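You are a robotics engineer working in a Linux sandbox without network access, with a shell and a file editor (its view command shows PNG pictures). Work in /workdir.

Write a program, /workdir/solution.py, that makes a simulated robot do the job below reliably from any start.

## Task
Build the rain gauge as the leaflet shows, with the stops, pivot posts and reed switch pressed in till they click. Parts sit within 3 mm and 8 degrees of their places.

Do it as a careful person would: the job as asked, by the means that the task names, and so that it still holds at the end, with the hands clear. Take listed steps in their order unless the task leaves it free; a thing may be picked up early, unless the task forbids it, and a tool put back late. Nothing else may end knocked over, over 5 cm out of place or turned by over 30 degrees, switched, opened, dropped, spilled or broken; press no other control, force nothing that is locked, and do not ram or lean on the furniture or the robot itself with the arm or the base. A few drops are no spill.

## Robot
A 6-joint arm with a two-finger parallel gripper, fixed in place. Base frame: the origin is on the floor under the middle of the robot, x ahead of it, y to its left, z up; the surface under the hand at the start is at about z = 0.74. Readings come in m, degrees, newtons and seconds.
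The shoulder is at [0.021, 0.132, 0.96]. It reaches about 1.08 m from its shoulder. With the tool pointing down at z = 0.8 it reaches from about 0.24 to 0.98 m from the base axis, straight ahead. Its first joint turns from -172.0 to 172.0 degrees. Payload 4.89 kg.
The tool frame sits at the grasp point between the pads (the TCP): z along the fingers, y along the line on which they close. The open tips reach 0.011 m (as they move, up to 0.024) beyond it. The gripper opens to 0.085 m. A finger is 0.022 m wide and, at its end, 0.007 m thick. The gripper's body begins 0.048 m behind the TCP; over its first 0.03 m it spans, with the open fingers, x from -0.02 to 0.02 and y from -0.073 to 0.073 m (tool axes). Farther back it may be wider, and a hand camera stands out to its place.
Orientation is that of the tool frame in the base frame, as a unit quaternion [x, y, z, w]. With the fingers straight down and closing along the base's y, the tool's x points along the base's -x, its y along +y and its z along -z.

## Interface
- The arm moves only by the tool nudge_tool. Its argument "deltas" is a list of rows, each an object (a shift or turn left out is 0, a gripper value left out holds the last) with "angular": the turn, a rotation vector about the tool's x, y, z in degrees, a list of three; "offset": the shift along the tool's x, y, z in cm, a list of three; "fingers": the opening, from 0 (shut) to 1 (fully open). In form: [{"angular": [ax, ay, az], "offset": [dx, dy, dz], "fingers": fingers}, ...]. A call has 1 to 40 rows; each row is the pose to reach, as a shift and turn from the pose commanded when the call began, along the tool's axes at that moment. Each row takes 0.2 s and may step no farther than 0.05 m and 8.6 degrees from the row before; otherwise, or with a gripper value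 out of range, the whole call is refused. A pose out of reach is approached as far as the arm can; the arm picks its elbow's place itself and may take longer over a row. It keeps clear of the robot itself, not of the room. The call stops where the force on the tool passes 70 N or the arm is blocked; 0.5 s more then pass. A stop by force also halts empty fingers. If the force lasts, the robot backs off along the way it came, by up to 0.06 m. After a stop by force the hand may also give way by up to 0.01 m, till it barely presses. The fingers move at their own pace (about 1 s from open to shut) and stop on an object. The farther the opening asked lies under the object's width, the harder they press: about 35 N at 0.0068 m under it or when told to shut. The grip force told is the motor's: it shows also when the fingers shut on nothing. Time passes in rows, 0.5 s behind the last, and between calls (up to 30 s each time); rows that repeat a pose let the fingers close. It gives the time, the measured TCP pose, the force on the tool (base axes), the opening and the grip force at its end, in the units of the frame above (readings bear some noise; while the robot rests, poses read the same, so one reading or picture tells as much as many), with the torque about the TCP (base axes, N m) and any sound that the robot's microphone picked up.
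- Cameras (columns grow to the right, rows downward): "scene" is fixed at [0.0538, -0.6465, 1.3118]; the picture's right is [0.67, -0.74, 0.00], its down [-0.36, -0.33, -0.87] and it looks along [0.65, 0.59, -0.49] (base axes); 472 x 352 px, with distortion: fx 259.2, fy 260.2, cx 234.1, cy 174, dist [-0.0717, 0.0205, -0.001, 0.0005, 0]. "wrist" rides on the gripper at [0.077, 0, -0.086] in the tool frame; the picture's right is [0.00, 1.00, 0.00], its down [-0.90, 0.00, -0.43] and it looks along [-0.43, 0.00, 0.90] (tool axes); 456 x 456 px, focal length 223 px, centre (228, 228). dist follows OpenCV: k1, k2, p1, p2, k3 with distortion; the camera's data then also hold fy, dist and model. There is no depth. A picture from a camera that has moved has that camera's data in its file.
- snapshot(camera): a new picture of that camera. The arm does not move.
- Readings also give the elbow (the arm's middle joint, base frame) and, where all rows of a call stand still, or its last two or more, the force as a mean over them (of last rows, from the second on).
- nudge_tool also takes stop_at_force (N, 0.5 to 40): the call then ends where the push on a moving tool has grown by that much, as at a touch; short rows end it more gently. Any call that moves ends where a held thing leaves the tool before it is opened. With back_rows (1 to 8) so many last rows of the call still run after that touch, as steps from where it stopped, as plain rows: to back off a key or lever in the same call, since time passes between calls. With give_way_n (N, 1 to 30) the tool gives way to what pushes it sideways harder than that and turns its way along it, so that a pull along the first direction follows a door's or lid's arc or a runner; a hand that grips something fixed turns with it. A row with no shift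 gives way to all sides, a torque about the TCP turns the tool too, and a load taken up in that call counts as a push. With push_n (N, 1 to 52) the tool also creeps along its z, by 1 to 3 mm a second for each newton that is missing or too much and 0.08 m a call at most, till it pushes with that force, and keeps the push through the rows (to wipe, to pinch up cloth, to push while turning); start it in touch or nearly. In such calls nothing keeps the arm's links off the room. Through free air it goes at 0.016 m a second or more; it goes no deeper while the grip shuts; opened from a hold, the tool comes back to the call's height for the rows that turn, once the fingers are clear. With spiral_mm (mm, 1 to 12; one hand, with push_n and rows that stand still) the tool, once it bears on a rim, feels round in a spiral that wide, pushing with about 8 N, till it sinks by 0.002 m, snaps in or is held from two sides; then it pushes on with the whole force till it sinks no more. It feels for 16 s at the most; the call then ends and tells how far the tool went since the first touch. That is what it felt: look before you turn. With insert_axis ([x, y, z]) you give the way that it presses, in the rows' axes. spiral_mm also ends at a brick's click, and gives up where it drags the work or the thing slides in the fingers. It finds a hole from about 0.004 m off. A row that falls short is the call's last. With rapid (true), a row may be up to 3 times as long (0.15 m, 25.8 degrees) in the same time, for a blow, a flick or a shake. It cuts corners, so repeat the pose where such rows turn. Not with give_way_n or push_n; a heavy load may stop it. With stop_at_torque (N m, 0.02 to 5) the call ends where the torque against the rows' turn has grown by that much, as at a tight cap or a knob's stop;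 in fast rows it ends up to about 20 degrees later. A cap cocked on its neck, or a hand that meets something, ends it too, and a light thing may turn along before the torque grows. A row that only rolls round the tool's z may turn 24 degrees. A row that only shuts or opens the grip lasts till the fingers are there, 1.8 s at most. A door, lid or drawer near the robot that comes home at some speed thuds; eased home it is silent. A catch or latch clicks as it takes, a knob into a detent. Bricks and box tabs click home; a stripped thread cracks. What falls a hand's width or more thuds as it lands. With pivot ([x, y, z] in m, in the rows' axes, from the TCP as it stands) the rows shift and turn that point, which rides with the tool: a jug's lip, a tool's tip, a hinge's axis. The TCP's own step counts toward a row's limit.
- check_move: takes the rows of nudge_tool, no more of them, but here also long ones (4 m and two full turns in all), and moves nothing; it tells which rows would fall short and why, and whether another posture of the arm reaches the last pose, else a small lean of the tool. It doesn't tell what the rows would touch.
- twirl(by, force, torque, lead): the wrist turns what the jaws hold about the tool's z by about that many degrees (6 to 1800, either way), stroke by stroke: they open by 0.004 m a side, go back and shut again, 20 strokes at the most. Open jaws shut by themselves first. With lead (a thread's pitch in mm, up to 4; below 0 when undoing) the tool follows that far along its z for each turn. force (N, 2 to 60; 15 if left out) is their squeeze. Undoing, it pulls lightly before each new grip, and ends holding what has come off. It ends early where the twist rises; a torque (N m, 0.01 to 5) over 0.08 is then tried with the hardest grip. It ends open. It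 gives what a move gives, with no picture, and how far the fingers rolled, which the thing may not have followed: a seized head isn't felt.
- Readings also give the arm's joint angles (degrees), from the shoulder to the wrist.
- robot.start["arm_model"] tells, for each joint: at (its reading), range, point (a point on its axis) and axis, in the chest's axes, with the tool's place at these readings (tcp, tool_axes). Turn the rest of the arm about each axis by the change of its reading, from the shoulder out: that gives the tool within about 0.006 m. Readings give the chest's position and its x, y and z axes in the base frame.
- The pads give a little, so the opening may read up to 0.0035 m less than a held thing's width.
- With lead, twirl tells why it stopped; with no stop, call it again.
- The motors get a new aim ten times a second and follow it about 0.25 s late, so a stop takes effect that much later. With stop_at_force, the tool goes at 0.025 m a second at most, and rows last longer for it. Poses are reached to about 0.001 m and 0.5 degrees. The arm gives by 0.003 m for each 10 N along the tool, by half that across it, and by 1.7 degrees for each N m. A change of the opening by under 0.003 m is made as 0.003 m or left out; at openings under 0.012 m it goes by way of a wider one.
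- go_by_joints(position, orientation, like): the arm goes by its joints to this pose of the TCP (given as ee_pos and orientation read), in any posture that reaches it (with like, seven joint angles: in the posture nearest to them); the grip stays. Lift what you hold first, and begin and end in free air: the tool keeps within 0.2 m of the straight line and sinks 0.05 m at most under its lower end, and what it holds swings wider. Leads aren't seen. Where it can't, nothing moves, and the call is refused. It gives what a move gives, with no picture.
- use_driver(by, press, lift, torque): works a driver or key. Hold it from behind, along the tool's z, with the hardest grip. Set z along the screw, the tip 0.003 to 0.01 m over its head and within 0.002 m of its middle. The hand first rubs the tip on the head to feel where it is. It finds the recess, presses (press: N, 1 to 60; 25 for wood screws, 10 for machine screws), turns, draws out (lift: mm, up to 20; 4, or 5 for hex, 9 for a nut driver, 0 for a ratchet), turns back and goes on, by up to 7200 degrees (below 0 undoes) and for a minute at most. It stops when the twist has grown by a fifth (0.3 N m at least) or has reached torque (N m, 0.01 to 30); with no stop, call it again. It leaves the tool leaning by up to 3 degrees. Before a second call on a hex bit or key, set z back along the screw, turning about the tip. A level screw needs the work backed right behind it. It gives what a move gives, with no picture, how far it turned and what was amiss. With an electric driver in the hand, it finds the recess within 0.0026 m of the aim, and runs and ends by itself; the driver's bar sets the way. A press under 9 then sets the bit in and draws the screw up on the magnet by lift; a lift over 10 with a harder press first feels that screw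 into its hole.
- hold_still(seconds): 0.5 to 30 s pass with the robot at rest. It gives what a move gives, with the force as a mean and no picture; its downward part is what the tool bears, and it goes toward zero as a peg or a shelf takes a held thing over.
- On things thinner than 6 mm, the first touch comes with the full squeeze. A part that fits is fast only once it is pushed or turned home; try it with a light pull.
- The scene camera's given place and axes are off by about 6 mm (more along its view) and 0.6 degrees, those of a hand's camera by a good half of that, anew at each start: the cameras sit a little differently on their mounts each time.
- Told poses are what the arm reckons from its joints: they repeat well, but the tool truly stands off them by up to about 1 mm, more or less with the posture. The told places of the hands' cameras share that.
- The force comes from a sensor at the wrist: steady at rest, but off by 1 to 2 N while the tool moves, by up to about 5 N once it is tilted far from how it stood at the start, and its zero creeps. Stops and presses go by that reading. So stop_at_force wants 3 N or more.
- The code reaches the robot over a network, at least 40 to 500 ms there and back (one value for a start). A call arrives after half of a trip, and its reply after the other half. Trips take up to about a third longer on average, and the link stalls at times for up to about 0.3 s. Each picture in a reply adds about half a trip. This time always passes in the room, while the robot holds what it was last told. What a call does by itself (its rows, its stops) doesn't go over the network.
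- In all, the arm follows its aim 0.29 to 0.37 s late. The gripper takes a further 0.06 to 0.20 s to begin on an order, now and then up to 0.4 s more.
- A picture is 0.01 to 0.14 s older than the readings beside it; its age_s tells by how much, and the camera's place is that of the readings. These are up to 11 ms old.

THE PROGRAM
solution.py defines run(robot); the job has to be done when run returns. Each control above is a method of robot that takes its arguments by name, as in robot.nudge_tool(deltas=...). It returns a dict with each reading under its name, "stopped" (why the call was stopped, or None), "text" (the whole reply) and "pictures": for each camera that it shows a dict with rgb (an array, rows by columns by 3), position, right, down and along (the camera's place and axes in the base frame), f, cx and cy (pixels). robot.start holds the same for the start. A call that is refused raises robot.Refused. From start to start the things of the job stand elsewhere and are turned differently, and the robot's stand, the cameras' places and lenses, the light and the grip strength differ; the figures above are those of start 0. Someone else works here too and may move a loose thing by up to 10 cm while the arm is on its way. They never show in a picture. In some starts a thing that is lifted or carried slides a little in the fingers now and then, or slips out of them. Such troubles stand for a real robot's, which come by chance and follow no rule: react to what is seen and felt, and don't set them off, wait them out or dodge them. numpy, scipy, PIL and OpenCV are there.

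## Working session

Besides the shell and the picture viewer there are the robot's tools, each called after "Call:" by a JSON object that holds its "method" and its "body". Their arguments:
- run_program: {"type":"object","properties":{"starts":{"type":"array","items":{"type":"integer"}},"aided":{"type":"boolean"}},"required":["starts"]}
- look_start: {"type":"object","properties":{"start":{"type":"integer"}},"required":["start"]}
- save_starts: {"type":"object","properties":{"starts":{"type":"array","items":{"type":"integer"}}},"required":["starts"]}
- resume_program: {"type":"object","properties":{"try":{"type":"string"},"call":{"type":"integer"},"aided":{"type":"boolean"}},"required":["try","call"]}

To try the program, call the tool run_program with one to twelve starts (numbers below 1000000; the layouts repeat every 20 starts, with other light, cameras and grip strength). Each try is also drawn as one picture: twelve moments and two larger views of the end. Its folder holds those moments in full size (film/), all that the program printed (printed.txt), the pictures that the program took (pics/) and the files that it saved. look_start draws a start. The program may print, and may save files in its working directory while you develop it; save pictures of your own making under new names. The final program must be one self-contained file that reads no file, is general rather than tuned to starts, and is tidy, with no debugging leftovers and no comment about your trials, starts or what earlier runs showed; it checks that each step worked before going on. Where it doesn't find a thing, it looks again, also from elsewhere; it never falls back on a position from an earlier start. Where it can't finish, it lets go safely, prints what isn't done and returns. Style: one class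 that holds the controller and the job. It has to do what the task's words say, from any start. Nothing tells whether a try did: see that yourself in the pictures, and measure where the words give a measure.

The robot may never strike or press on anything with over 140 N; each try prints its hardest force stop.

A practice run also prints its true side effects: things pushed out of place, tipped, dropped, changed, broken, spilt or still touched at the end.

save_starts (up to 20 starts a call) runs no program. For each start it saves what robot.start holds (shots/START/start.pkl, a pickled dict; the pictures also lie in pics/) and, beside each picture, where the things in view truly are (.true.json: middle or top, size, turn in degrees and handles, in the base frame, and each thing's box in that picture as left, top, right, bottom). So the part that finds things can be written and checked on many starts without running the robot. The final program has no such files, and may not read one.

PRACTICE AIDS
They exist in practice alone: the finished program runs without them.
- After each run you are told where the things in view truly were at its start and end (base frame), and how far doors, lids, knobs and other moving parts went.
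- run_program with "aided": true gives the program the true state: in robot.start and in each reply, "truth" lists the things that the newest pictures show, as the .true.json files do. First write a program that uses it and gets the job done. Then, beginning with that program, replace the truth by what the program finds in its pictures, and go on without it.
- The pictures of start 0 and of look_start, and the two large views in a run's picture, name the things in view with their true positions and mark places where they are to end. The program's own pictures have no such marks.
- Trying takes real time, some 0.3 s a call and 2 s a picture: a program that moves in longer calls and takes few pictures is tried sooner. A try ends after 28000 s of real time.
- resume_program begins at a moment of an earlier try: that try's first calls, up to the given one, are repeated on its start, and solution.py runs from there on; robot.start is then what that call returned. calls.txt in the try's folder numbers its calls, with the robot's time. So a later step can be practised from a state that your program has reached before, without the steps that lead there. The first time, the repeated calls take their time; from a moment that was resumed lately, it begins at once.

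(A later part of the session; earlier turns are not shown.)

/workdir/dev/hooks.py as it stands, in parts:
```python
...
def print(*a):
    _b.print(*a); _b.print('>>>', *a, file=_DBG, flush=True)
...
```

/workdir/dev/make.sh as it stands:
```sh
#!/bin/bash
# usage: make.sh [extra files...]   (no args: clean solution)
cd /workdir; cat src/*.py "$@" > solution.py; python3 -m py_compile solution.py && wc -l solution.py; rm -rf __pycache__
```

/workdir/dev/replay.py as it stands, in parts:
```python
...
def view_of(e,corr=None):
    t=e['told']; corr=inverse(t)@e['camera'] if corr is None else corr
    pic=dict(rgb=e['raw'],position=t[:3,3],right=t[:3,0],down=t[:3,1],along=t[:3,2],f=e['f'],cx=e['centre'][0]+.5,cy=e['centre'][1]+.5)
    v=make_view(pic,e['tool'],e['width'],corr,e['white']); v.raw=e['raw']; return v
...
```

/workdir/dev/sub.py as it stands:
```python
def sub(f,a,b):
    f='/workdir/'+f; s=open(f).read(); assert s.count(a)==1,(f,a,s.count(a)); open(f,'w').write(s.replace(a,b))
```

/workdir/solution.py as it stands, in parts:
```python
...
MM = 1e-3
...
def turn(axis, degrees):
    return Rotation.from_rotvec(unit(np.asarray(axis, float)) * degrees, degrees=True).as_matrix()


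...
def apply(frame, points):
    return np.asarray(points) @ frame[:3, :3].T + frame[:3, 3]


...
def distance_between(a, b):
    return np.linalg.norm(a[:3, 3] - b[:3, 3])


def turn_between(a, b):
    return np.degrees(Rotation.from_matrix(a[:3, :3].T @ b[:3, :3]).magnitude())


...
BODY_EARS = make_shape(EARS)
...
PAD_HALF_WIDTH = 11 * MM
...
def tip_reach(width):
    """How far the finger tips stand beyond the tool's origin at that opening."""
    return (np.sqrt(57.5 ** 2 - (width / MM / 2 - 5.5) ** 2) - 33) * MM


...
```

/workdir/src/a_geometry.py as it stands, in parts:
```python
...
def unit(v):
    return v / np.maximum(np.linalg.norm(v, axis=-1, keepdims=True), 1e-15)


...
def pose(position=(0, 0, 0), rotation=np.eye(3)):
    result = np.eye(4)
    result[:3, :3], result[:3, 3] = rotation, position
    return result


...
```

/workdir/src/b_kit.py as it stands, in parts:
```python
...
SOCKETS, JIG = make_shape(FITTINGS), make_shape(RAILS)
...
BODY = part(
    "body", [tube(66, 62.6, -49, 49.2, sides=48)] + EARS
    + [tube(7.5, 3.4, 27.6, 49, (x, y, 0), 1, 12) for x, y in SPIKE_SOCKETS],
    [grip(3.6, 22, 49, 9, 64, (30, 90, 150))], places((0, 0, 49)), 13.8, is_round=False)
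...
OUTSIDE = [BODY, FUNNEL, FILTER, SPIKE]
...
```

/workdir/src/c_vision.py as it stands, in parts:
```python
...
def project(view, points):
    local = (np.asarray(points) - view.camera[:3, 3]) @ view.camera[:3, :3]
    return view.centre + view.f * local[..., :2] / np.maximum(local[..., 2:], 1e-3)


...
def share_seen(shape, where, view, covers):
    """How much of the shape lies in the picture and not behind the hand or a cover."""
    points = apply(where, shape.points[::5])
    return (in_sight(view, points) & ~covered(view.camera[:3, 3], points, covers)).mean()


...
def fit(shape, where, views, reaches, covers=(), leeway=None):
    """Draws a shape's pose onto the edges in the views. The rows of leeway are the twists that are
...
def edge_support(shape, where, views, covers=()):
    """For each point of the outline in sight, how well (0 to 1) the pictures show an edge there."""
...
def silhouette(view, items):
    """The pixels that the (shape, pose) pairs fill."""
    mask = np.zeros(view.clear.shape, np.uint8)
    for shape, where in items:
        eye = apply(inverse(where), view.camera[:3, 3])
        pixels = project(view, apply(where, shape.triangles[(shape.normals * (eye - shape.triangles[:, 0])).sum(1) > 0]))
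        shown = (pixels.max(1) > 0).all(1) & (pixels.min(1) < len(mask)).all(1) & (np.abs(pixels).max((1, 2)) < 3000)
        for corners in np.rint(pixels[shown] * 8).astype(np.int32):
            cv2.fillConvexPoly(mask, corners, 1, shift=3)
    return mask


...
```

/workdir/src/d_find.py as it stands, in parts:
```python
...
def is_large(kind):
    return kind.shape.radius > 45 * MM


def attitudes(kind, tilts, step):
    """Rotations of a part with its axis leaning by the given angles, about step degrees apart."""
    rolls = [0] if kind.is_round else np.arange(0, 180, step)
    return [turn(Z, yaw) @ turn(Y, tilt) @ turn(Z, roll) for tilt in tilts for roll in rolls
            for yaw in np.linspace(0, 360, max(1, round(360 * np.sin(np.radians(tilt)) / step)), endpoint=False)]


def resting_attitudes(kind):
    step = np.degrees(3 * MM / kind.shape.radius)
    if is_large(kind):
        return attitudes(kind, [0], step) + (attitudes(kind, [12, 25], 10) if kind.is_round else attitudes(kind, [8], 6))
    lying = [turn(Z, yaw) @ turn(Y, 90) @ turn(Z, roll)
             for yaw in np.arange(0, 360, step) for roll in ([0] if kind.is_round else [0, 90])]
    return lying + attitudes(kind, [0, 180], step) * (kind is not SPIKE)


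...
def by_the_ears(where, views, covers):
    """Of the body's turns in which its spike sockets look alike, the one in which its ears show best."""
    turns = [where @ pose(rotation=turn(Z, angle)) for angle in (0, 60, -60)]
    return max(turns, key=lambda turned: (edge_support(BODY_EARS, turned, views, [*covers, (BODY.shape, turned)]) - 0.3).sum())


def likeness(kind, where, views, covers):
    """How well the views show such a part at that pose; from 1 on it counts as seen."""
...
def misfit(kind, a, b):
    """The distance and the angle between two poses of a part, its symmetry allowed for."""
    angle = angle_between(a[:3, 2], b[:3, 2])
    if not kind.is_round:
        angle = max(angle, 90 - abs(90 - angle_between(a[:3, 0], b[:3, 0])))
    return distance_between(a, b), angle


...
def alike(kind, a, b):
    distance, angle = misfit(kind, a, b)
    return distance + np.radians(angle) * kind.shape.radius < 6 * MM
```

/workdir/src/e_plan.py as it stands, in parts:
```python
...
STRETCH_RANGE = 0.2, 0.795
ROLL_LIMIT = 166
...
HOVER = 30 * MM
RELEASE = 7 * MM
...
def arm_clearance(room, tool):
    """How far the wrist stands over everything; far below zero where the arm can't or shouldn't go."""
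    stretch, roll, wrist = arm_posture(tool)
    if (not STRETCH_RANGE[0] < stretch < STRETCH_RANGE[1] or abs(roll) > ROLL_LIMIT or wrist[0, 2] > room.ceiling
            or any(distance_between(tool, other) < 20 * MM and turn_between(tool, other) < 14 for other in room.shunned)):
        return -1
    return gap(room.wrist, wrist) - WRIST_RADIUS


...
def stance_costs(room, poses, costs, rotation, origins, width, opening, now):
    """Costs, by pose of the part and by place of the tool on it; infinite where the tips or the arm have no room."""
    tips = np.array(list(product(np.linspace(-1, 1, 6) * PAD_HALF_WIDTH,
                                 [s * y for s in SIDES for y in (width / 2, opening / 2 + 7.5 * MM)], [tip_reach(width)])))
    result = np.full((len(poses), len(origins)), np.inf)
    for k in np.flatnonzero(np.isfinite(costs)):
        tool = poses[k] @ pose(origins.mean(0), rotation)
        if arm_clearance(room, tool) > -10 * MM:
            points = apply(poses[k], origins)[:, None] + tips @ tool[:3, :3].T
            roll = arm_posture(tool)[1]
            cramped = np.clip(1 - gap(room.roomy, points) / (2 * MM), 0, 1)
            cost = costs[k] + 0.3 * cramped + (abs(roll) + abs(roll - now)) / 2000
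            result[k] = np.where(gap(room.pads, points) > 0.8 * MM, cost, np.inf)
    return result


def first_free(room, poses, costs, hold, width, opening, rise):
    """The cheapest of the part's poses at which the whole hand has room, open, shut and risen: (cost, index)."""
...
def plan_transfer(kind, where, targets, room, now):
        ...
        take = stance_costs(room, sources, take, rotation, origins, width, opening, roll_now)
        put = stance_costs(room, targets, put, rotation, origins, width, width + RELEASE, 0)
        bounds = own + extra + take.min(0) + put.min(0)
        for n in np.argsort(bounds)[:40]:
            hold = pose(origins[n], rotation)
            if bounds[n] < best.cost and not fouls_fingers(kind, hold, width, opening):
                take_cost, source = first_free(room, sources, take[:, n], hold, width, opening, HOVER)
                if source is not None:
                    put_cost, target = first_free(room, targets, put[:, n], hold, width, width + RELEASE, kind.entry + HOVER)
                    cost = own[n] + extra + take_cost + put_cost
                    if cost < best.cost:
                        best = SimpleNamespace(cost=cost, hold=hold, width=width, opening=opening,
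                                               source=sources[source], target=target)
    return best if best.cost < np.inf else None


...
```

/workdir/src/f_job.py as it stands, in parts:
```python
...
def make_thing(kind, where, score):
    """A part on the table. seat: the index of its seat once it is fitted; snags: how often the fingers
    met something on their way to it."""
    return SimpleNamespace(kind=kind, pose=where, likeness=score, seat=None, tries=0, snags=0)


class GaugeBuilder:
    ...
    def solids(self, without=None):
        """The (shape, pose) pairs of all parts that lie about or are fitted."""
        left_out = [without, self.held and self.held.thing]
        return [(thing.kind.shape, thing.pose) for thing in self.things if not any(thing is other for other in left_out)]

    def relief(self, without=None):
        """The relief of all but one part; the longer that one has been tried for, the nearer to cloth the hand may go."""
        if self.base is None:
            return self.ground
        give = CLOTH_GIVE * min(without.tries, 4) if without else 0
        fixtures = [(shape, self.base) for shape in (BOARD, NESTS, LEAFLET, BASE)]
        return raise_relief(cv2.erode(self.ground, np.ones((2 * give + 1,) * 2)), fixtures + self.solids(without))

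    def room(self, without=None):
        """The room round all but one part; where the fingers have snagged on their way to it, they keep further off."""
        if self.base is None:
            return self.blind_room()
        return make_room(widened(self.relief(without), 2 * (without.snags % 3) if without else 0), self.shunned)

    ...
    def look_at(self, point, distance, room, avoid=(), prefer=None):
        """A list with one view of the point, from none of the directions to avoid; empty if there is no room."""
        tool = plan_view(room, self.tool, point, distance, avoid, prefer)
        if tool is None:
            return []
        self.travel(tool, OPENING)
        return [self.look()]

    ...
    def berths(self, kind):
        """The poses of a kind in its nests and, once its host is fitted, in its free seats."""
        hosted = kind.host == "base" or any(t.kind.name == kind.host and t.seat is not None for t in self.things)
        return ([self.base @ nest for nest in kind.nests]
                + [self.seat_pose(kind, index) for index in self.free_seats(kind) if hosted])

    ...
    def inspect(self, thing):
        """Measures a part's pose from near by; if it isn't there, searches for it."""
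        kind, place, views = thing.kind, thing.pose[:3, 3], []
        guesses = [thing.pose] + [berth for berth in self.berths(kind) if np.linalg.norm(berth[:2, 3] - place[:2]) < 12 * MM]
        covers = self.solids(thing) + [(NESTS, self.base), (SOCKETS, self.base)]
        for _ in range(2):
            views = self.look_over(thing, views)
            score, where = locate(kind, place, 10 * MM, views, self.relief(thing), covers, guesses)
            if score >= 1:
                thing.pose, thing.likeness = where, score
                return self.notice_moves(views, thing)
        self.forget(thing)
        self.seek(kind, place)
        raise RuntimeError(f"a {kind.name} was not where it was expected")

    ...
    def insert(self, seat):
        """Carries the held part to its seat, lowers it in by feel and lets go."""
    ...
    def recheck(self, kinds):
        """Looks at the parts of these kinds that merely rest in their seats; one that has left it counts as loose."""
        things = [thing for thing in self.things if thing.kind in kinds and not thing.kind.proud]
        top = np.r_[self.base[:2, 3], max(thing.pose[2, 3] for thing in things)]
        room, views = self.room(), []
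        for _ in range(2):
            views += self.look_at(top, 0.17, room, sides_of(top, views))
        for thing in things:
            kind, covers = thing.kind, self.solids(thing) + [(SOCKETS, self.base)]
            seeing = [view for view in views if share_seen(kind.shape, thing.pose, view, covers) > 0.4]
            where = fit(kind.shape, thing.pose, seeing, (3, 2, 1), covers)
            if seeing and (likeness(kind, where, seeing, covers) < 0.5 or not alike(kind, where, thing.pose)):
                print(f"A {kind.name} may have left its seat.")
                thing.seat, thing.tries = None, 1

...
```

```bash
cd /workdir; export OMP_NUM_THREADS=1 OPENBLAS_NUM_THREADS=1; cat dev/vis.py | head -30; cat > dev/t9.py <<'EOF'
import sys,re; sys.path.insert(0,'/workdir/dev'); from replay import *
from collections import defaultdict
S=defaultdict(list)
for pre in sys.argv[1:]:
  for d in sorted(glob.glob(f'/workdir/runs/{pre}*')):
    name=d.split('/')[-1]
    try: T=open(d+'/debug.txt').read(); L=log(name+'')
    except Exception as e: print(name,'skip'); continue
    for n in [int(x) for x in re.findall(r'recheck, views to (\d+)',T)]:
        e=L[n]
        views=[view_of(L[n-1]),view_of(L[n])]
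        things=[make_thing(KIND[k],p,1) for k,p,s in e['things'] if s is not None]
        outside=any(t.kind is BODY for t in things)
        out=[]
        for t in things:
            kind=t.kind
            if kind.proud or (kind in OUTSIDE)!=outside: continue
            covers=[(o.kind.shape,o.pose) for o in things if o is not t]+[(SOCKETS,e['base'])]
            sh=[share_seen(kind.shape,t.pose,v,covers) for v in views]
            seeing=[v for v,s in zip(views,sh) if s>0.4]
            if not seeing: out.append(f'{kind.name}:unseen'); S[kind.name].append(-1); continue
            where=fit(kind.shape,t.pose,seeing,(3,2,1),covers)
            lk=likeness(kind,where,seeing,covers); dist,ang=misfit(kind,where,t.pose)
            S[kind.name].append(lk); out.append(f'{kind.name}:{lk:.2f}/{dist*1e3:.1f}/{ang:.0f}')
        print(name,n,' '.join(out))
for k,v in S.items(): print(k,np.round(np.sort(v)[:14],2),len(v))
EOF
python3 dev/t9.py 027 029 | cut -c1-260
```

```text
import numpy as np, cv2, pickle
def montage(ims,cols,path):
    h=max(i.shape[0] for i in ims); w=max(i.shape[1] for i in ims)
    rows=(len(ims)+cols-1)//cols
    W=np.zeros((rows*h,cols*w,3),np.uint8)
    for k,im in enumerate(ims):
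        if im.ndim==2: im=np.dstack([im]*3)
        W[(k//cols)*h:(k//cols)*h+im.shape[0],(k%cols)*w:(k%cols)*w+im.shape[1]]=im
    cv2.imwrite(path,W[...,::-1])
def proj(pic,P):
    d=np.asarray(P,float)-pic['position']
    z=d@pic['along']
    return np.stack([pic['cx']+pic['f']*(d@pic['right'])/z,pic['cy']+pic['f']*(d@pic['down'])/z],-1)
def rect(pic,o,ex,ey,w,h,res):
    u,v=np.meshgrid((np.arange(int(w/res))+.5)*res-w/2,(np.arange(int(h/res))+.5)*res-h/2)
    P=np.array(o)+u[...,None]*np.array(ex)+v[...,None]*np.array(ey)
    uv=proj(pic,P).astype(np.float32)-0.5
    return cv2.remap(np.ascontiguousarray(pic['rgb']),uv[...,0],uv[...,1],cv2.INTER_CUBIC)
def crop(pic,P,r,s):
    u,v=proj(pic,P)
    im=cv2.getRectSubPix(np.ascontiguousarray(pic['rgb']),(2*r,2*r),(float(u),float(v)))
    return cv2.resize(im,None,fx=s,fy=s,interpolation=cv2.INTER_CUBIC)[::-1,::-1].copy()
import glob
def runs():
    d={}
    for f in sorted(glob.glob('/workdir/runs/00[5-7]_start*/things.pkl')):
        d[int(f.split('start')[1].split('/')[0])]=f.rsplit('/',1)[0]
    return dict(sorted(d.items()))
def load(s):
    r=runs()[s]
027_start29 94 bucket:1.30/1.5/1 level:1.27/3.1/6 screen:1.54/1.1/3 screen:unseen
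027_start29 104 bucket:1.21/1.3/1 level:1.26/1.0/3 screen:1.21/0.9/7 screen:unseen
027_start29 195 spike:1.68/1.1/1 spike:1.62/1.4/0 spike:1.65/1.1/0 spike:1.50/0.8/0 spike:1.58/0.4/1 funnel:1.53/0.4/0 body:unseen filter:1.40/2.0/0 spike:1.58/0.8/1
027_start37 104 level:1.28/0.4/2 screen:1.52/0.4/0 screen:unseen bucket:1.35/0.3/1
027_start37 163 spike:1.57/0.5/0 spike:1.63/0.9/0 spike:1.64/0.7/0 spike:1.76/0.6/0 spike:1.58/0.9/0 spike:1.79/0.9/0 body:unseen funnel:1.67/0.8/0 filter:1.31/0.5/0
027_start38 102 bucket:1.09/1.1/1 level:1.27/1.0/2 screen:1.36/1.0/3 screen:unseen
027_start38 246 spike:1.58/0.8/0 spike:1.72/1.7/1 spike:1.71/0.9/0 spike:1.39/0.6/1 body:unseen funnel:1.48/0.9/1 filter:1.32/0.9/1 spike:1.63/1.4/1 spike:1.59/1.9/1
027_start39 96 bucket:1.38/0.4/1 level:1.24/0.2/5 screen:1.52/0.9/3 screen:unseen
027_start39 184 spike:1.60/0.9/1 spike:1.53/1.2/1 spike:1.65/0.8/0 spike:1.57/1.1/0 spike:1.65/1.1/0 body:unseen funnel:1.66/0.9/0 filter:1.38/1.0/1 spike:1.47/0.8/0
027_start40 93 bucket:1.35/0.7/1 level:1.27/0.5/0 screen:1.58/0.8/1 screen:unseen
027_start40 103 bucket:1.34/0.7/1 level:1.25/1.3/3 screen:1.16/1.1/12 screen:unseen
027_start41 137 bucket:1.40/0.8/1 level:1.22/0.7/5 screen:unseen screen:1.56/1.2/3
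027_start41 201 spike:1.81/0.7/0 spike:1.60/0.9/1 spike:1.75/0.5/1 spike:1.65/0.7/0 spike:1.64/1.1/1 body:unseen funnel:1.63/0.4/0 filter:1.42/1.2/0 spike:1.76/0.7/1
027_start42 132 level:1.22/1.3/2 screen:unseen screen:1.54/1.2/1 bucket:1.23/1.1/1
027_start42 210 spike:1.43/1.7/0 spike:1.59/0.6/0 spike:1.57/0.7/0 spike:1.58/1.2/0 spike:1.62/1.1/1 body:unseen funnel:1.46/0.9/0 filter:1.16/1.2/1 spike:1.55/0.5/0
027_start43 136 bucket:1.39/0.2/1 level:1.25/2.1/3 screen:unseen screen:1.58/0.6/0
027_start43 146 bucket:1.29/0.1/1 level:1.37/0.4/2 screen:unseen screen:1.29/3.2/5
027_start43 224 spike:1.59/0.5/1 spike:1.52/0.7/0 spike:1.68/1.1/1 spike:1.74/0.2/0 spike:1.65/1.0/0 funnel:1.73/1.2/0 body:unseen filter:1.42/1.8/1 spike:1.57/0.8/1
027_start44 128 bucket:1.40/1.1/1 screen:unseen screen:1.58/0.7/2 level:1.26/0.8/6
027_start44 196 spike:1.40/1.4/0 spike:1.72/0.8/1 spike:1.70/0.3/1 spike:1.71/0.8/0 spike:1.34/0.3/0 body:unseen funnel:1.65/0.9/0 filter:1.21/1.1/0 spike:1.56/0.8/0
029_start40 87 spike:1.57/0.5/0 spike:1.74/0.7/0 spike:1.65/0.8/1 spike:1.56/1.4/0 spike:1.87/0.6/0 funnel:1.69/0.9/0 body:unseen filter:0.80/2.0/3 spike:1.57/0.5/0
bucket [1.09 1.21 1.23 1.29 1.3  1.34 1.35 1.35 1.38 1.39 1.4  1.4 ] 12
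level [1.22 1.22 1.24 1.25 1.25 1.26 1.26 1.27 1.27 1.27 1.28 1.37] 12
screen [-1.   -1.   -1.   -1.   -1.   -1.   -1.   -1.   -1.   -1.   -1.   -1.
  1.16  1.21] 24
spike [1.34 1.39 1.4  1.43 1.47 1.5  1.52 1.53 1.55 1.56 1.56 1.57 1.57 1.57] 54
funnel [1.46 1.48 1.53 1.63 1.65 1.66 1.67 1.69 1.73] 9
body [-1 -1 -1 -1 -1 -1 -1 -1 -1] 9
filter [0.8  1.16 1.21 1.31 1.32 1.38 1.4  1.42 1.42] 9
```

```bash
cd /workdir; cat dev/sub.py; python3 - <<'EOF'
import sys; sys.path.insert(0,'/workdir/dev')
from sub import sub
sub('src/f_job.py','''            kind, covers = thing.kind, self.solids(thing) + [(SOCKETS, self.base)]
            seeing = [view for view in views if share_seen(kind.shape, thing.pose, view, covers) > 0.4]
            where = fit(kind.shape, thing.pose, seeing, (3, 2, 1), covers)
            if seeing and (likeness(kind, where, seeing, covers) < 0.5 or not alike(kind, where, thing.pose)):
''','''            kind, place, covers = thing.kind, thing.pose[:3, 3], self.solids(thing) + [(SOCKETS, self.base)]
            seeing = [view for view in views if share_seen(kind.shape, thing.pose, view, covers) > 0.4]
            if not seeing and not is_large(kind):
                seeing = self.look_at(place, 0.15, room, prefer=unit(unit((place - top) * (1, 1, 0)) + 1.5 * Z))
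            where = fit(kind.shape, thing.pose, seeing, (3, 2, 1), covers)
            if seeing and (likeness(kind, where, seeing, covers) < 1 or not alike(kind, where, thing.pose)):
''')
EOF
cat dev/fault.py dev/fault2.py; cat dev/sum.py; cat dev/p.sh; awk 'length>120{print FILENAME": "FNR": "length}' src/*.py; python3 -m pyflakes --version
```

```text
def sub(f,a,b):
    f='/workdir/'+f; s=open(f).read(); assert s.count(a)==1,(f,a,s.count(a)); open(f,'w').write(s.replace(a,b))

# ======== injected drops (development only)
import random as _random, zlib as _zlib
_PROFILES = [dict(bucket=.8, switch=.5, level=.5, post=.2, spike=.3), dict(body=.9, filter=.7, spike=.3), dict(funnel=.9, filter=.7, spike=.3)]
_F = SimpleNamespace(rng=None, rows=None, done=set(), profile=None, span=(2, 16))
def _arm(self, t, p):
    if _F.rng is None:
        _F.rng = _random.Random(_zlib.crc32(self.robot.start['pictures']['wrist']['rgb'].tobytes()) if self.robot.start.get('pictures') else 1)
        _F.profile = _F.profile or _F.rng.choice(_PROFILES)
    key = (t.kind.name, len(self.free_seats(t.kind))); _F.rows = None
    if key not in _F.done and _F.rng.random() < _F.profile.get(t.kind.name, 0): _F.rows = _F.rng.randint(*_F.span)
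    _F.done.add(key)
_wrap('pick', None, _arm)
_send0 = _G.send
def _faulty(self, path, opening=None, **k):
    if self.held and _F.rows is not None and opening is None and not k and len(path) > 1:
        if len(path) >= _F.rows:
            _send0(self, path[:_F.rows]); _F.rows = None
            _b.print('>>> INJECT', self.held.thing.kind.name, _rel(self, self.tool @ inverse(self.held.hold)), file=_DBG, flush=True)
            w = min(1, (self.width + 0.008) / OPENING); self._calls += 1
            self.reading = self.robot.nudge_tool(deltas=[dict(fingers=w)] * 4 + [dict(fingers=0)] * 4)
            return _send0(self, [self.tool])
        _F.rows -= len(path)
    return _send0(self, path, opening, **k)
_G.send = _faulty

# ======== injected drops over the funnel (development only)
_D = SimpleNamespace(left=2, last=None)
_send0 = _G.send
def _faulty(self, path, opening=None, **k):
    if self.held and self.held.thing.kind is SPIKE and _D.left and _D.last != len(self.free_seats(SPIKE)) and opening is None and not k and len(path) > 1:
        near = [i for i, p in enumerate(path) if np.linalg.norm((p @ inverse(self.held.hold) - self.base)[:2, 3]) < 0.052]
        if near:
            _send0(self, path[:near[0] + 1]); _D.left -= 1; _D.last = len(self.free_seats(SPIKE))
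            _b.print('>>> INJECT', self.held.thing.kind.name, _rel(self, self.tool @ inverse(self.held.hold)), file=_DBG, flush=True)
            w = min(1, (self.width + 0.008) / OPENING); self._calls += 1
            self.reading = self.robot.nudge_tool(deltas=[dict(fingers=w)] * 8 + [dict(fingers=0)] * 4)
            return _send0(self, [self.tool])
    return _send0(self, path, opening, **k)
_G.send = _faulty
# one-screen summary of runs: sum.py prefix
import sys,glob,re
for d in sorted(glob.glob(f'/workdir/runs/{sys.argv[1]}*'),key=lambda d:int(d.split('start')[1])):
    try: L=open(d+'/debug.txt').read().split('\n')
    except Exception: print(d,'no debug'); continue
    picks=[re.search(r'pick (\w+)',l).group(1) for l in L if '] pick ' in l]
    print(d.split('/')[-1],'picks',len(picks),'spirals',sum('spiral' in l for l in L),'end',(L[-2] if len(L)>1 else "")[:34])
    last=''
    for i,l in enumerate(L):
        if l.startswith('['): last=l.split()[0]
        if l.startswith('>>>'): print('   ',last,l[4:120])
        m=re.search(r'hold change \(tool\) \((.*?)\) ([\d.]+)deg like ([\d.]+)',l)
        if m and (max(abs(float(x)) for x in m.group(1).split(','))>2 or float(m.group(2))>3): print('   ',last,'slide',m.groups())
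        if 'spiral' in l: print('   ',last,'spiral',[re.search(r'pick (\w+)',x).group(1) for x in L[:i] if '] pick ' in x][-1])
#!/bin/bash
# condensed log: p.sh run [from] [to]
f=$(ls -d /workdir/runs/$1*/debug.txt | head -1)
sed -n "${2:-1},${3:-\$}p" $f | sed 's/stopped in row [0-9]*: //; s/   send {.stop_at_force.: /feel /; s/ [0-9]*s c[0-9]*\]/]/; s/   send {.push_n.: /push /; s/it sank and bears again, or is held from two sides/SANK/; s/the tool went since the first touch/went/; s/np.float64//g' | cut -c1-${W:-170}
src/c_vision.py: 231: 121
src/d_find.py: 40: 121
src/d_find.py: 196: 127
src/e_plan.py: 25: 122
src/e_plan.py: 91: 123
src/e_plan.py: 141: 125
src/f_job.py: 130: 121
src/f_job.py: 133: 122
src/f_job.py: 333: 125
python3.13: No module named pyflakes
```

```bash
cd /workdir; python3 - <<'EOF'
import sys; sys.path.insert(0,'/workdir/dev')
from sub import sub
sub('src/c_vision.py','''        pixels = project(view, apply(where, shape.triangles[(shape.normals * (eye - shape.triangles[:, 0])).sum(1) > 0]))
''','''        facing = (shape.normals * (eye - shape.triangles[:, 0])).sum(1) > 0
        pixels = project(view, apply(where, shape.triangles[facing]))
''')
sub('src/d_find.py','''        return attitudes(kind, [0], step) + (attitudes(kind, [12, 25], 10) if kind.is_round else attitudes(kind, [8], 6))
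''','''        leaning = attitudes(kind, [12, 25], 10) if kind.is_round else attitudes(kind, [8], 6)
        return attitudes(kind, [0], step) + leaning
''')
sub('src/d_find.py','''    turns = [where @ pose(rotation=turn(Z, angle)) for angle in (0, 60, -60)]
    return max(turns, key=lambda turned: (edge_support(BODY_EARS, turned, views, [*covers, (BODY.shape, turned)]) - 0.3).sum())
''','''    def ears_shown(turned):
        return (edge_support(BODY_EARS, turned, views, [*covers, (BODY.shape, turned)]) - 0.3).sum()

    return max((where @ pose(rotation=turn(Z, angle)) for angle in (0, 60, -60)), key=ears_shown)
''')
sub('src/e_plan.py','''    if (not STRETCH_RANGE[0] < stretch < STRETCH_RANGE[1] or abs(roll) > ROLL_LIMIT or wrist[0, 2] > room.ceiling
            or any(distance_between(tool, other) < 20 * MM and turn_between(tool, other) < 14 for other in room.shunned)):
        return -1
''','''    if not STRETCH_RANGE[0] < stretch < STRETCH_RANGE[1] or abs(roll) > ROLL_LIMIT or wrist[0, 2] > room.ceiling:
        return -1
    if any(distance_between(tool, other) < 20 * MM and turn_between(tool, other) < 14 for other in room.shunned):
        return -1
''')
sub('src/e_plan.py','''    tips = np.array(list(product(np.linspace(-1, 1, 6) * PAD_HALF_WIDTH,
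                                 [s * y for s in SIDES for y in (width / 2, opening / 2 + 7.5 * MM)], [tip_reach(width)])))
''','''    tips = np.array([(x, s * y, tip_reach(width)) for x in np.linspace(-1, 1, 6) * PAD_HALF_WIDTH
                     for s in SIDES for y in (width / 2, opening / 2 + 7.5 * MM)])
''')
sub('src/e_plan.py','''                    put_cost, target = first_free(room, targets, put[:, n], hold, width, width + RELEASE, kind.entry + HOVER)
''','''                    put_cost, target = first_free(room, targets, put[:, n], hold, width, width + RELEASE,
                                                  kind.entry + HOVER)
''')
sub('src/f_job.py','''        left_out = [without, self.held and self.held.thing]
        return [(thing.kind.shape, thing.pose) for thing in self.things if not any(thing is other for other in left_out)]
''','''        held = self.held and self.held.thing
        return [(thing.kind.shape, thing.pose) for thing in self.things if thing is not without and thing is not held]
''')
sub('src/f_job.py','''"""The relief of all but one part; the longer that one has been tried for, the nearer to cloth the hand may go."""''',
 '''"""The relief of all but one part; the more tries that one has taken, the nearer to cloth the hand may go."""''')
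sub('src/f_job.py','''        guesses = [thing.pose] + [berth for berth in self.berths(kind) if np.linalg.norm(berth[:2, 3] - place[:2]) < 12 * MM]
''','''        berths = [berth for berth in self.berths(kind) if np.linalg.norm(berth[:2, 3] - place[:2]) < 12 * MM]
''')
sub('src/f_job.py','''self.relief(thing), covers, guesses)''','''self.relief(thing), covers, [thing.pose] + berths)''')
EOF
awk 'length>120{print FILENAME": "FNR": "length}' src/*.py; dev/make.sh; cat > dev/lint.py <<'EOF'
import ast,collections
src=open('/workdir/solution.py').read(); T=ast.parse(src)
loads=collections.Counter(n.id for n in ast.walk(T) if isinstance(n,ast.Name) and isinstance(n.ctx,ast.Load))
attrs=collections.Counter(n.attr for n in ast.walk(T) if isinstance(n,ast.Attribute) and isinstance(n.ctx,ast.Load))
for n in T.body:
    names=[]
    if isinstance(n,(ast.Import,ast.ImportFrom)): names=[(a.asname or a.name).split('.')[0] for a in n.names]
    if isinstance(n,(ast.FunctionDef,ast.ClassDef)): names=[n.name]
    if isinstance(n,ast.Assign): names=[x.id for t in n.targets for x in ast.walk(t) if isinstance(x,ast.Name)]
    for x in names:
        if not loads[x]: print('unused global',x)
    if isinstance(n,ast.ClassDef):
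        for m in n.body:
            if isinstance(m,ast.FunctionDef) and not attrs[m.name] and m.name!='__init__': print('unused method',m.name)
for f in ast.walk(T):
    if isinstance(f,ast.FunctionDef):
        used={n.id for n in ast.walk(f) if isinstance(n,ast.Name) and isinstance(n.ctx,ast.Load)}
        for a in f.args.args:
            if a.arg not in used and a.arg!='self': print('unused arg',f.name,a.arg)
        for n in ast.walk(f):
            if isinstance(n,ast.Name) and isinstance(n.ctx,ast.Store) and n.id not in used and n.id!='_': print('unused local',f.name,n.id)
    if isinstance(f,ast.Call) and getattr(f.func,'id','')=='SimpleNamespace':
        for k in f.keywords:
            if not attrs[k.arg]: print('unused field',k.arg)
# names that are never defined
import builtins
defined=set(dir(builtins))|{n.id for n in ast.walk(T) if isinstance(n,ast.Name) and isinstance(n.ctx,ast.Store)}|{n.name for n in ast.walk(T) if isinstance(n,(ast.FunctionDef,ast.ClassDef,ast.ExceptHandler))}|{n.arg for n in ast.walk(T) if isinstance(n,ast.arg)}|{(a.asname or a.name) for n in ast.walk(T) if isinstance(n,(ast.Import,ast.ImportFrom)) for a in n.names}
print('undefined',[x for x in loads if x not in defined])
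print('no docstring:',[f.name for f in ast.walk(T) if isinstance(f,ast.FunctionDef) and not ast.get_docstring(f)])
EOF
python3 dev/lint.py
```

```text
1837 solution.py
unused global cKDTree
unused global run
undefined []
no docstring: ['unit', 'turn', 'pose', 'inverse', 'apply', 'shifted', 'angle_between', 'distance_between', 'turn_between', 'rod', 'tube', 'block', 'slot', 'tenon', 'places', 'cells', 'project', 'read_pixels', 'edge_normals', 'edge_weights', 'spots_around', 'is_large', 'resting_attitudes', 'upturned', 'alike', 'leaning_directions', 'sight_is_free', 'run', 'piece', 'box', 'ears_shown', 'judged', 'best', '__init__', 'tool', 'width', 'set_fingers', 'rise', 'of_kind', 'seat_pose', 'free_seats', 'forget', 'look', 'survey', 'put_down', 'park', 'is_new', 'is_done', 'try_at', 'leeway', 'stands_higher_than']
```

```bash
cd /workdir; sed -i '/^from scipy.spatial import cKDTree$/d' src/a_geometry.py; dev/make.sh dev/hooks.py
```

```text
1932 solution.py
```

Call:
{"method": "run_program", "body": {"starts": [45,46,47,48,49,50,51,52,53]}}

```text
start 45: the program ran to its end; ended at 1624 s after 995 calls; force stops 0; side effects: none; picture: runs/030_start45/film.png
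truly, at the start (base frame, m): drain screen middle [0.555, 0.243, 0.747], turned 121.0 degrees; drain screen middle [0.688, 0.187, 0.757], turned -71.0 degrees; tipping bucket middle [0.685, 0.115, 0.764], turned -90.0 degrees; bubble level middle [0.659, -0.194, 0.757], turned -90.0 degrees; gauge body middle [0.813, 0.195, 0.799], turned -90.0 degrees; collector funnel middle [0.82, -0.335, 0.779], turned -90.0 degrees; leaf filter middle [0.747, -0.199, 0.773], turned 25.0 degrees; bird spike middle [0.625, -0.275, 0.795], turned -90.0 degrees; bird spike middle [0.625, -0.327, 0.795], turned -90.0 degrees; bird spike middle [0.625, -0.379, 0.795], turned -90.0 degrees; bird spike middle [0.685, -0.275, 0.795], turned -90.0 degrees; bird spike middle [0.685, -0.327, 0.795], turned -90.0 degrees; bird spike middle [0.685, -0.379, 0.795], turned -90.0 degrees; bucket stop middle [0.581, 0.315, 0.746], turned -159.0 degrees; bucket stop middle [0.589, 0.188, 0.756], turned 102.0 degrees; pivot post middle [0.625, 0.145, 0.767], turned -90.0 degrees
truly, at the end (base frame, m): gauge body middle [0.705, -0.06, 0.809], turned -90.0 degrees; collector funnel middle [0.705, -0.06, 0.85], turned -67.0 degrees; leaf filter middle [0.706, -0.06, 0.851], turned 27.0 degrees; bird spike middle [0.743, -0.123, 0.887], turned -98.0 degrees; bird spike middle [0.669, -0.123, 0.887], turned 40.0 degrees; bird spike middle [0.632, -0.06, 0.887], turned -64.0 degrees; bird spike middle [0.778, -0.059, 0.887], turned -51.0 degrees; bird spike middle [0.669, 0.004, 0.887], turned -114.0 degrees; bird spike middle [0.741, 0.004, 0.887], turned 3.0 degrees; gauge base middle [0.706, -0.06, 0.762], turned -90.0 degrees; rain gauge kit board middle [0.745, -0.06, 0.757], turned -90.0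 degrees
Mishap: the stop has moved.
Mishap: a stop was not where it was expected.

start 46: the program ran to its end; ended at 1766 s after 1003 calls; force stops 0; side effects: none; picture: runs/030_start46/film.png
truly, at the start (base frame, m): drain screen middle [0.603, 0.228, 0.747], turned -146.0 degrees; drain screen middle [0.703, 0.21, 0.757], turned -10.0 degrees; tipping bucket middle [0.735, 0.115, 0.764], turned -90.0 degrees; bubble level middle [0.61, -0.155, 0.747], turned -86.0 degrees; gauge body middle [0.863, 0.195, 0.799], turned -90.0 degrees; collector funnel middle [0.87, -0.335, 0.779], turned -90.0 degrees; leaf filter middle [0.927, -0.215, 0.773], turned -94.0 degrees; bird spike middle [0.675, -0.275, 0.795], turned -90.0 degrees; bird spike middle [0.675, -0.327, 0.795], turned -90.0 degrees; bird spike middle [0.675, -0.379, 0.795], turned -90.0 degrees; bird spike middle [0.735, -0.275, 0.795], turned -90.0 degrees; bird spike middle [0.735, -0.327, 0.795], turned -90.0 degrees; bird spike middle [0.735, -0.379, 0.795], turned -90.0 degrees; bucket stop middle [0.661, 0.313, 0.746], turned 83.0 degrees; bucket stop middle [0.617, 0.122, 0.746], turned -120.0 degrees; pivot post middle [0.641, 0.04, 0.754], turned -25.0 degrees
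truly, at the end (base frame, m): gauge body middle [0.755, -0.06, 0.809], turned -90.0 degrees; collector funnel middle [0.756, -0.06, 0.85], turned -81.0 degrees; leaf filter middle [0.756, -0.06, 0.851], turned 174.0 degrees; bird spike middle [0.792, -0.123, 0.887], turned -115.0 degrees; bird spike middle [0.792, 0.004, 0.887], turned 15.0 degrees; bird spike middle [0.718, -0.122, 0.887], turned -7.0 degrees; bird spike middle [0.828, -0.06, 0.887], turned -55.0 degrees; bird spike middle [0.719, 0.004, 0.887], turned -92.0 degrees; bird spike middle [0.682, -0.06, 0.887], turned -99.0 degrees; gauge base middle [0.756, -0.059, 0.762], turned -90.0 degrees; rain gauge kit board middle [0.795, -0.06, 0.757], turned -90.0 degrees
Mishap: a filter was not where it was expected.

start 47: the program ran to its end; ended at 1729 s after 986 calls; force stops 0; side effects: none; picture: runs/030_start47/film.png
truly, at the start (base frame, m): drain screen middle [0.544, 0.166, 0.757], turned 28.0 degrees; drain screen middle [0.611, 0.101, 0.757], turned 44.0 degrees; tipping bucket middle [0.635, 0.015, 0.764], turned -90.0 degrees; bubble level middle [0.508, -0.119, 0.747], turned 66.0 degrees; gauge body middle [0.763, 0.095, 0.799], turned -90.0 degrees; collector funnel middle [0.77, -0.435, 0.779], turned -90.0 degrees; leaf filter middle [0.764, -0.134, 0.773], turned -64.0 degrees; bird spike middle [0.575, -0.375, 0.795], turned -90.0 degrees; bird spike middle [0.575, -0.427, 0.795], turned -90.0 degrees; bird spike middle [0.575, -0.479, 0.795], turned -90.0 degrees; bird spike middle [0.635, -0.375, 0.795], turned -90.0 degrees; bird spike middle [0.635, -0.427, 0.795], turned -90.0 degrees; bird spike middle [0.635, -0.479, 0.795], turned -90.0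 degrees; pivot post middle [0.657, 0.089, 0.754], turned 145.0 degrees; pivot post middle [0.518, 0.062, 0.744], turned -54.0 degrees; reed switch middle [0.44, -0.279, 0.745], turned 114.0 degrees
truly, at the end (base frame, m): gauge body middle [0.655, -0.16, 0.809], turned -90.0 degrees; collector funnel middle [0.655, -0.159, 0.85], turned -78.0 degrees; leaf filter middle [0.655, -0.159, 0.851], turned -144.0 degrees; bird spike middle [0.691, -0.223, 0.887], turned -101.0 degrees; bird spike middle [0.692, -0.096, 0.887], turned 21.0 degrees; bird spike middle [0.619, -0.222, 0.887], turned -173.0 degrees; bird spike middle [0.728, -0.159, 0.887], turned -53.0 degrees; bird spike middle [0.619, -0.097, 0.887], turned -96.0 degrees; bird spike middle [0.582, -0.16, 0.887], turned -77.0 degrees; gauge base middle [0.655, -0.16, 0.762], turned -90.0 degrees; rain gauge kit board middle [0.695, -0.16, 0.757], turned -90.0 degrees
A filter is no longer where it was.

start 48: the program ran to its end; ended at 1543 s after 936 calls; force stops 0; side effects: none; picture: runs/030_start48/film.png
truly, at the start (base frame, m): drain screen middle [0.466, 0.199, 0.749], turned -93.0 degrees; drain screen middle [0.514, 0.121, 0.757], turned -4.0 degrees; tipping bucket middle [0.585, 0.065, 0.764], turned -90.0 degrees; bubble level middle [0.468, -0.236, 0.747], turned 122.0 degrees; gauge body middle [0.713, 0.145, 0.799], turned -90.0 degrees; collector funnel middle [0.72, -0.385, 0.779], turned -90.0 degrees; leaf filter middle [0.789, -0.265, 0.773], turned 177.0 degrees; bird spike middle [0.525, -0.325, 0.795], turned -90.0 degrees; bird spike middle [0.525, -0.377, 0.795], turned -90.0 degrees; bird spike middle [0.525, -0.429, 0.795], turned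 -90.0 degrees; bird spike middle [0.585, -0.325, 0.795], turned -90.0 degrees; bird spike middle [0.585, -0.377, 0.795], turned -90.0 degrees; bird spike middle [0.585, -0.429, 0.795], turned -90.0 degrees; bucket stop middle [0.592, 0.14, 0.756], turned 178.0 degrees; pivot post middle [0.501, 0.067, 0.754], turned -123.0 degrees; pivot post middle [0.46, 0.038, 0.744], turned 53.0 degrees
truly, at the end (base frame, m): gauge body middle [0.605, -0.11, 0.809], turned -90.0 degrees; collector funnel middle [0.605, -0.11, 0.85], turned -81.0 degrees; leaf filter middle [0.605, -0.109, 0.851], turned -166.0 degrees; bird spike middle [0.642, -0.173, 0.887], turned -105.0 degrees; bird spike middle [0.642, -0.047, 0.887], turned 30.0 degrees; bird spike middle [0.568, -0.174, 0.887], turned -175.0 degrees; bird spike middle [0.678, -0.11, 0.887], turned -41.0 degrees; bird spike middle [0.569, -0.046, 0.887], turned -92.0 degrees; bird spike middle [0.532, -0.11, 0.887], turned -45.0 degrees; gauge base middle [0.605, -0.11, 0.762], turned -90.0 degrees; rain gauge kit board middle [0.645, -0.11, 0.757], turned -90.0 degrees
Mishap: a post was not where it was expected.

start 49: the program ran to its end; ended at 1424 s after 943 calls; force stops 0; side effects: none; picture: runs/030_start49/film.png
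truly, at the start (base frame, m): drain screen middle [0.575, 0.2, 0.751], turned 159.0 degrees; drain screen middle [0.655, 0.094, 0.757], turned -45.0 degrees; tipping bucket middle [0.685, 0.015, 0.764], turned -90.0 degrees; bubble level middle [0.552, -0.088, 0.747], turned -51.0 degrees; gauge body middle [0.869, 0.161, 0.798], turned 87.0 degrees; collector funnel middle [0.82, -0.435, 0.779], turned -90.0 degrees; leaf filter middle [0.79, -0.309, 0.773], turned 26.0 degrees; bird spike middle [0.625, -0.375, 0.795], turned -90.0 degrees; bird spike middle [0.625, -0.427, 0.795], turned -90.0 degrees; bird spike middle [0.625, -0.479, 0.795], turned -90.0 degrees; bird spike middle [0.685, -0.375, 0.795], turned -90.0 degrees; bird spike middle [0.685, -0.427, 0.795], turned -90.0 degrees; bird spike middle [0.685, -0.479, 0.795], turned -90.0 degrees; pivot post middle [0.596, -0.003, 0.754], turned -142.0 degrees; pivot post middle [0.557, -0.119, 0.744], turned 154.0 degrees; reed switch middle [0.603, -0.112, 0.755], turned -148.0 degrees
truly, at the end (base frame, m): gauge body middle [0.705, -0.16, 0.809], turned 90.0 degrees; collector funnel middle [0.705, -0.16, 0.85], turned -142.0 degrees; leaf filter middle [0.705, -0.16, 0.851], turned 43.0 degrees; bird spike middle [0.741, -0.223, 0.887], turned -95.0 degrees; bird spike middle [0.742, -0.096, 0.887], turned 23.0 degrees; bird spike middle [0.668, -0.223, 0.887], turned -155.0 degrees; bird spike middle [0.778, -0.16, 0.887], turned -39.0 degrees; bird spike middle [0.668, -0.096, 0.887], turned -94.0 degrees; bird spike middle [0.631, -0.16, 0.887], turned -103.0 degrees; gauge base middle [0.705, -0.161, 0.762], turned -90.0 degrees; rain gauge kit board middle [0.745, -0.16, 0.757], turned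 -90.0 degrees
Mishap: the spike slipped.

start 50: the program ran to its end; ended at 1420 s after 935 calls; force stops 0; side effects: none; picture: runs/030_start50/film.png
truly, at the start (base frame, m): drain screen middle [0.509, 0.123, 0.757], turned -72.0 degrees; drain screen middle [0.555, 0.05, 0.757], turned 101.0 degrees; tipping bucket middle [0.585, -0.035, 0.764], turned -90.0 degrees; bubble level middle [0.503, -0.292, 0.757], turned -154.0 degrees; gauge body middle [0.713, 0.045, 0.799], turned -90.0 degrees; collector funnel middle [0.72, -0.485, 0.779], turned -90.0 degrees; leaf filter middle [0.73, -0.123, 0.773], turned 137.0 degrees; bird spike middle [0.525, -0.425, 0.795], turned -90.0 degrees; bird spike middle [0.525, -0.477, 0.795], turned -90.0 degrees; bird spike middle [0.525, -0.529, 0.795], turned -90.0 degrees; bird spike middle [0.585, -0.425, 0.795], turned -90.0 degrees; bird spike middle [0.585, -0.477, 0.795], turned -90.0 degrees; bird spike middle [0.585, -0.529, 0.795], turned -90.0 degrees; bucket stop middle [0.47, 0.037, 0.746], turned -89.0 degrees; bucket stop middle [0.489, 0.08, 0.756], turned 115.0 degrees; pivot post middle [0.601, 0.051, 0.754], turned 121.0 degrees
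truly, at the end (base frame, m): gauge body middle [0.605, -0.21, 0.809], turned -90.0 degrees; collector funnel middle [0.605, -0.21, 0.85], turned -101.0 degrees; leaf filter middle [0.605, -0.21, 0.851], turned 125.0 degrees; bird spike middle [0.642, -0.274, 0.887], turned -98.0 degrees; bird spike middle [0.641, -0.147, 0.887], turned 33.0 degrees; bird spike middle [0.569, -0.274, 0.887], turned -159.0 degrees; bird spike middle [0.678, -0.21, 0.887], turned -37.0 degrees; bird spike middle [0.568, -0.147, 0.887], turned -89.0 degrees; bird spike middle [0.532, -0.21, 0.887], turned -94.0 degrees; gauge base middle [0.605, -0.21, 0.762], turned -90.0 degrees; rain gauge kit board middle [0.645, -0.21, 0.757], turned -90.0 degrees
Mishap: the level has moved.
Mishap: a level was not where it was expected.

start 51: the program ran to its end; ended at 1679 s after 933 calls; force stops 0; side effects: none; picture: runs/030_start51/film.png
truly, at the start (base frame, m): drain screen middle [0.593, 0.23, 0.747], turned 47.0 degrees; drain screen middle [0.75, 0.14, 0.757], turned -46.0 degrees; tipping bucket middle [0.735, 0.065, 0.764], turned -90.0 degrees; bubble level middle [0.59, -0.246, 0.747], turned 67.0 degrees; gauge body middle [0.863, 0.145, 0.799], turned -90.0 degrees; collector funnel middle [0.87, -0.385, 0.779], turned -90.0 degrees; leaf filter middle [0.915, -0.088, 0.773], turned 136.0 degrees; bird spike middle [0.675, -0.325, 0.795], turned -90.0 degrees; bird spike middle [0.675, -0.377, 0.795], turned -90.0 degrees; bird spike middle [0.675, -0.429, 0.795], turned -90.0 degrees; bird spike middle [0.735, -0.325, 0.795], turned -90.0 degrees; bird spike middle [0.735, -0.377, 0.795], turned -90.0 degrees; bird spike middle [0.735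, -0.429, 0.795], turned -90.0 degrees; bucket stop middle [0.754, 0.19, 0.756], turned 20.0 degrees; pivot post middle [0.655, 0.053, 0.754], turned -81.0 degrees; pivot post middle [0.636, -0.076, 0.754], turned -29.0 degrees
truly, at the end (base frame, m): gauge body middle [0.755, -0.109, 0.809], turned -90.0 degrees; collector funnel middle [0.755, -0.109, 0.85], turned -82.0 degrees; leaf filter middle [0.755, -0.109, 0.851], turned 171.0 degrees; bird spike middle [0.791, -0.172, 0.887], turned -107.0 degrees; bird spike middle [0.791, -0.046, 0.887], turned 28.0 degrees; bird spike middle [0.719, -0.172, 0.887], turned -169.0 degrees; bird spike middle [0.828, -0.109, 0.887], turned -53.0 degrees; bird spike middle [0.718, -0.047, 0.887], turned -95.0 degrees; bird spike middle [0.682, -0.109, 0.887], turned -73.0 degrees; gauge base middle [0.756, -0.11, 0.762], turned -90.0 degrees; rain gauge kit board middle [0.795, -0.11, 0.757], turned -90.0 degrees

start 52: the program ran to its end; ended at 1694 s after 929 calls; force stops 0; side effects: none; picture: runs/030_start52/film.png
truly, at the start (base frame, m): drain screen middle [0.551, 0.135, 0.747], turned 27.0 degrees; drain screen middle [0.644, 0.168, 0.757], turned -114.0 degrees; tipping bucket middle [0.685, 0.065, 0.764], turned -90.0 degrees; bubble level middle [0.57, -0.049, 0.747], turned 11.0 degrees; gauge body middle [0.813, 0.145, 0.799], turned -90.0 degrees; collector funnel middle [0.82, -0.385, 0.779], turned -90.0 degrees; leaf filter middle [0.872, -0.111, 0.773], turned -108.0 degrees; bird spike middle [0.625, -0.325, 0.795], turned -90.0 degrees; bird spike middle [0.625, -0.377, 0.795], turned -90.0 degrees; bird spike middle [0.685, -0.325, 0.795], turned -90.0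 degrees; bird spike middle [0.685, -0.377, 0.795], turned -90.0 degrees; bucket stop middle [0.648, 0.284, 0.746], turned -54.0 degrees; bucket stop middle [0.709, 0.17, 0.756], turned 156.0 degrees; pivot post middle [0.599, 0.136, 0.754], turned -146.0 degrees; pivot post middle [0.606, -0.078, 0.754], turned 81.0 degrees; reed switch middle [0.559, -0.296, 0.745], turned 130.0 degrees
truly, at the end (base frame, m): gauge body middle [0.705, -0.11, 0.809], turned -90.0 degrees; collector funnel middle [0.705, -0.11, 0.85], turned -77.0 degrees; leaf filter middle [0.706, -0.11, 0.851], turned -86.0 degrees; bird spike middle [0.742, -0.174, 0.887], turned -98.0 degrees; bird spike middle [0.668, -0.173, 0.887], turned 11.0 degrees; bird spike middle [0.633, -0.11, 0.887], turned -103.0 degrees; bird spike middle [0.779, -0.11, 0.887], turned -49.0 degrees; bird spike middle [0.669, -0.046, 0.887], turned -104.0 degrees; bird spike middle [0.741, -0.047, 0.887], turned 7.0 degrees; gauge base middle [0.706, -0.11, 0.762], turned -90.0 degrees; rain gauge kit board middle [0.745, -0.11, 0.757], turned -90.0 degrees
A post is no longer where it was.

start 53: the program ran to its end; ended at 1511 s after 920 calls; force stops 0; side effects: none; picture: runs/030_start53/film.png
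truly, at the start (base frame, m): drain screen middle [0.475, 0.08, 0.751], turned 101.0 degrees; drain screen middle [0.518, -0.013, 0.757], turned -45.0 degrees; tipping bucket middle [0.585, -0.085, 0.764], turned -90.0 degrees; bubble level middle [0.471, -0.386, 0.747], turned 114.0 degrees; gauge body middle [0.713, -0.005, 0.799], turned -90.0 degrees; collector funnel middle [0.72, -0.535, 0.779], turned -90.0 degrees; leaf filter middle [0.774, -0.159, 0.773], turned 138.0 degrees; bird spike middle [0.525, -0.475, 0.795], turned -90.0 degrees; bird spike middle [0.525, -0.527, 0.795], turned -90.0 degrees; bird spike middle [0.525, -0.579, 0.795], turned -90.0 degrees; bird spike middle [0.585, -0.475, 0.795], turned -90.0 degrees; bird spike middle [0.585, -0.527, 0.795], turned -90.0 degrees; bird spike middle [0.585, -0.579, 0.795], turned -90.0 degrees; bucket stop middle [0.57, 0.094, 0.756], turned 36.0 degrees; bucket stop middle [0.493, -0.099, 0.756], turned 173.0 degrees; pivot post middle [0.491, -0.067, 0.754], turned 25.0 degrees
truly, at the end (base frame, m): gauge body middle [0.606, -0.26, 0.809], turned -90.0 degrees; collector funnel middle [0.606, -0.26, 0.85], turned -61.0 degrees; leaf filter middle [0.606, -0.26, 0.851], turned 118.0 degrees; bird spike middle [0.642, -0.324, 0.887], turned -103.0 degrees; bird spike middle [0.569, -0.324, 0.887], turned -140.0 degrees; bird spike middle [0.532, -0.26, 0.887], turned -18.0 degrees; bird spike middle [0.679, -0.26, 0.887], turned -35.0 degrees; bird spike middle [0.569, -0.197, 0.887], turned -87.0 degrees; bird spike middle [0.642, -0.197, 0.887], turned -155.0 degrees; gauge base middle [0.605, -0.26, 0.762], turned -90.0 degrees; rain gauge kit board middle [0.645, -0.26, 0.757],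 turned -90.0 degrees
```

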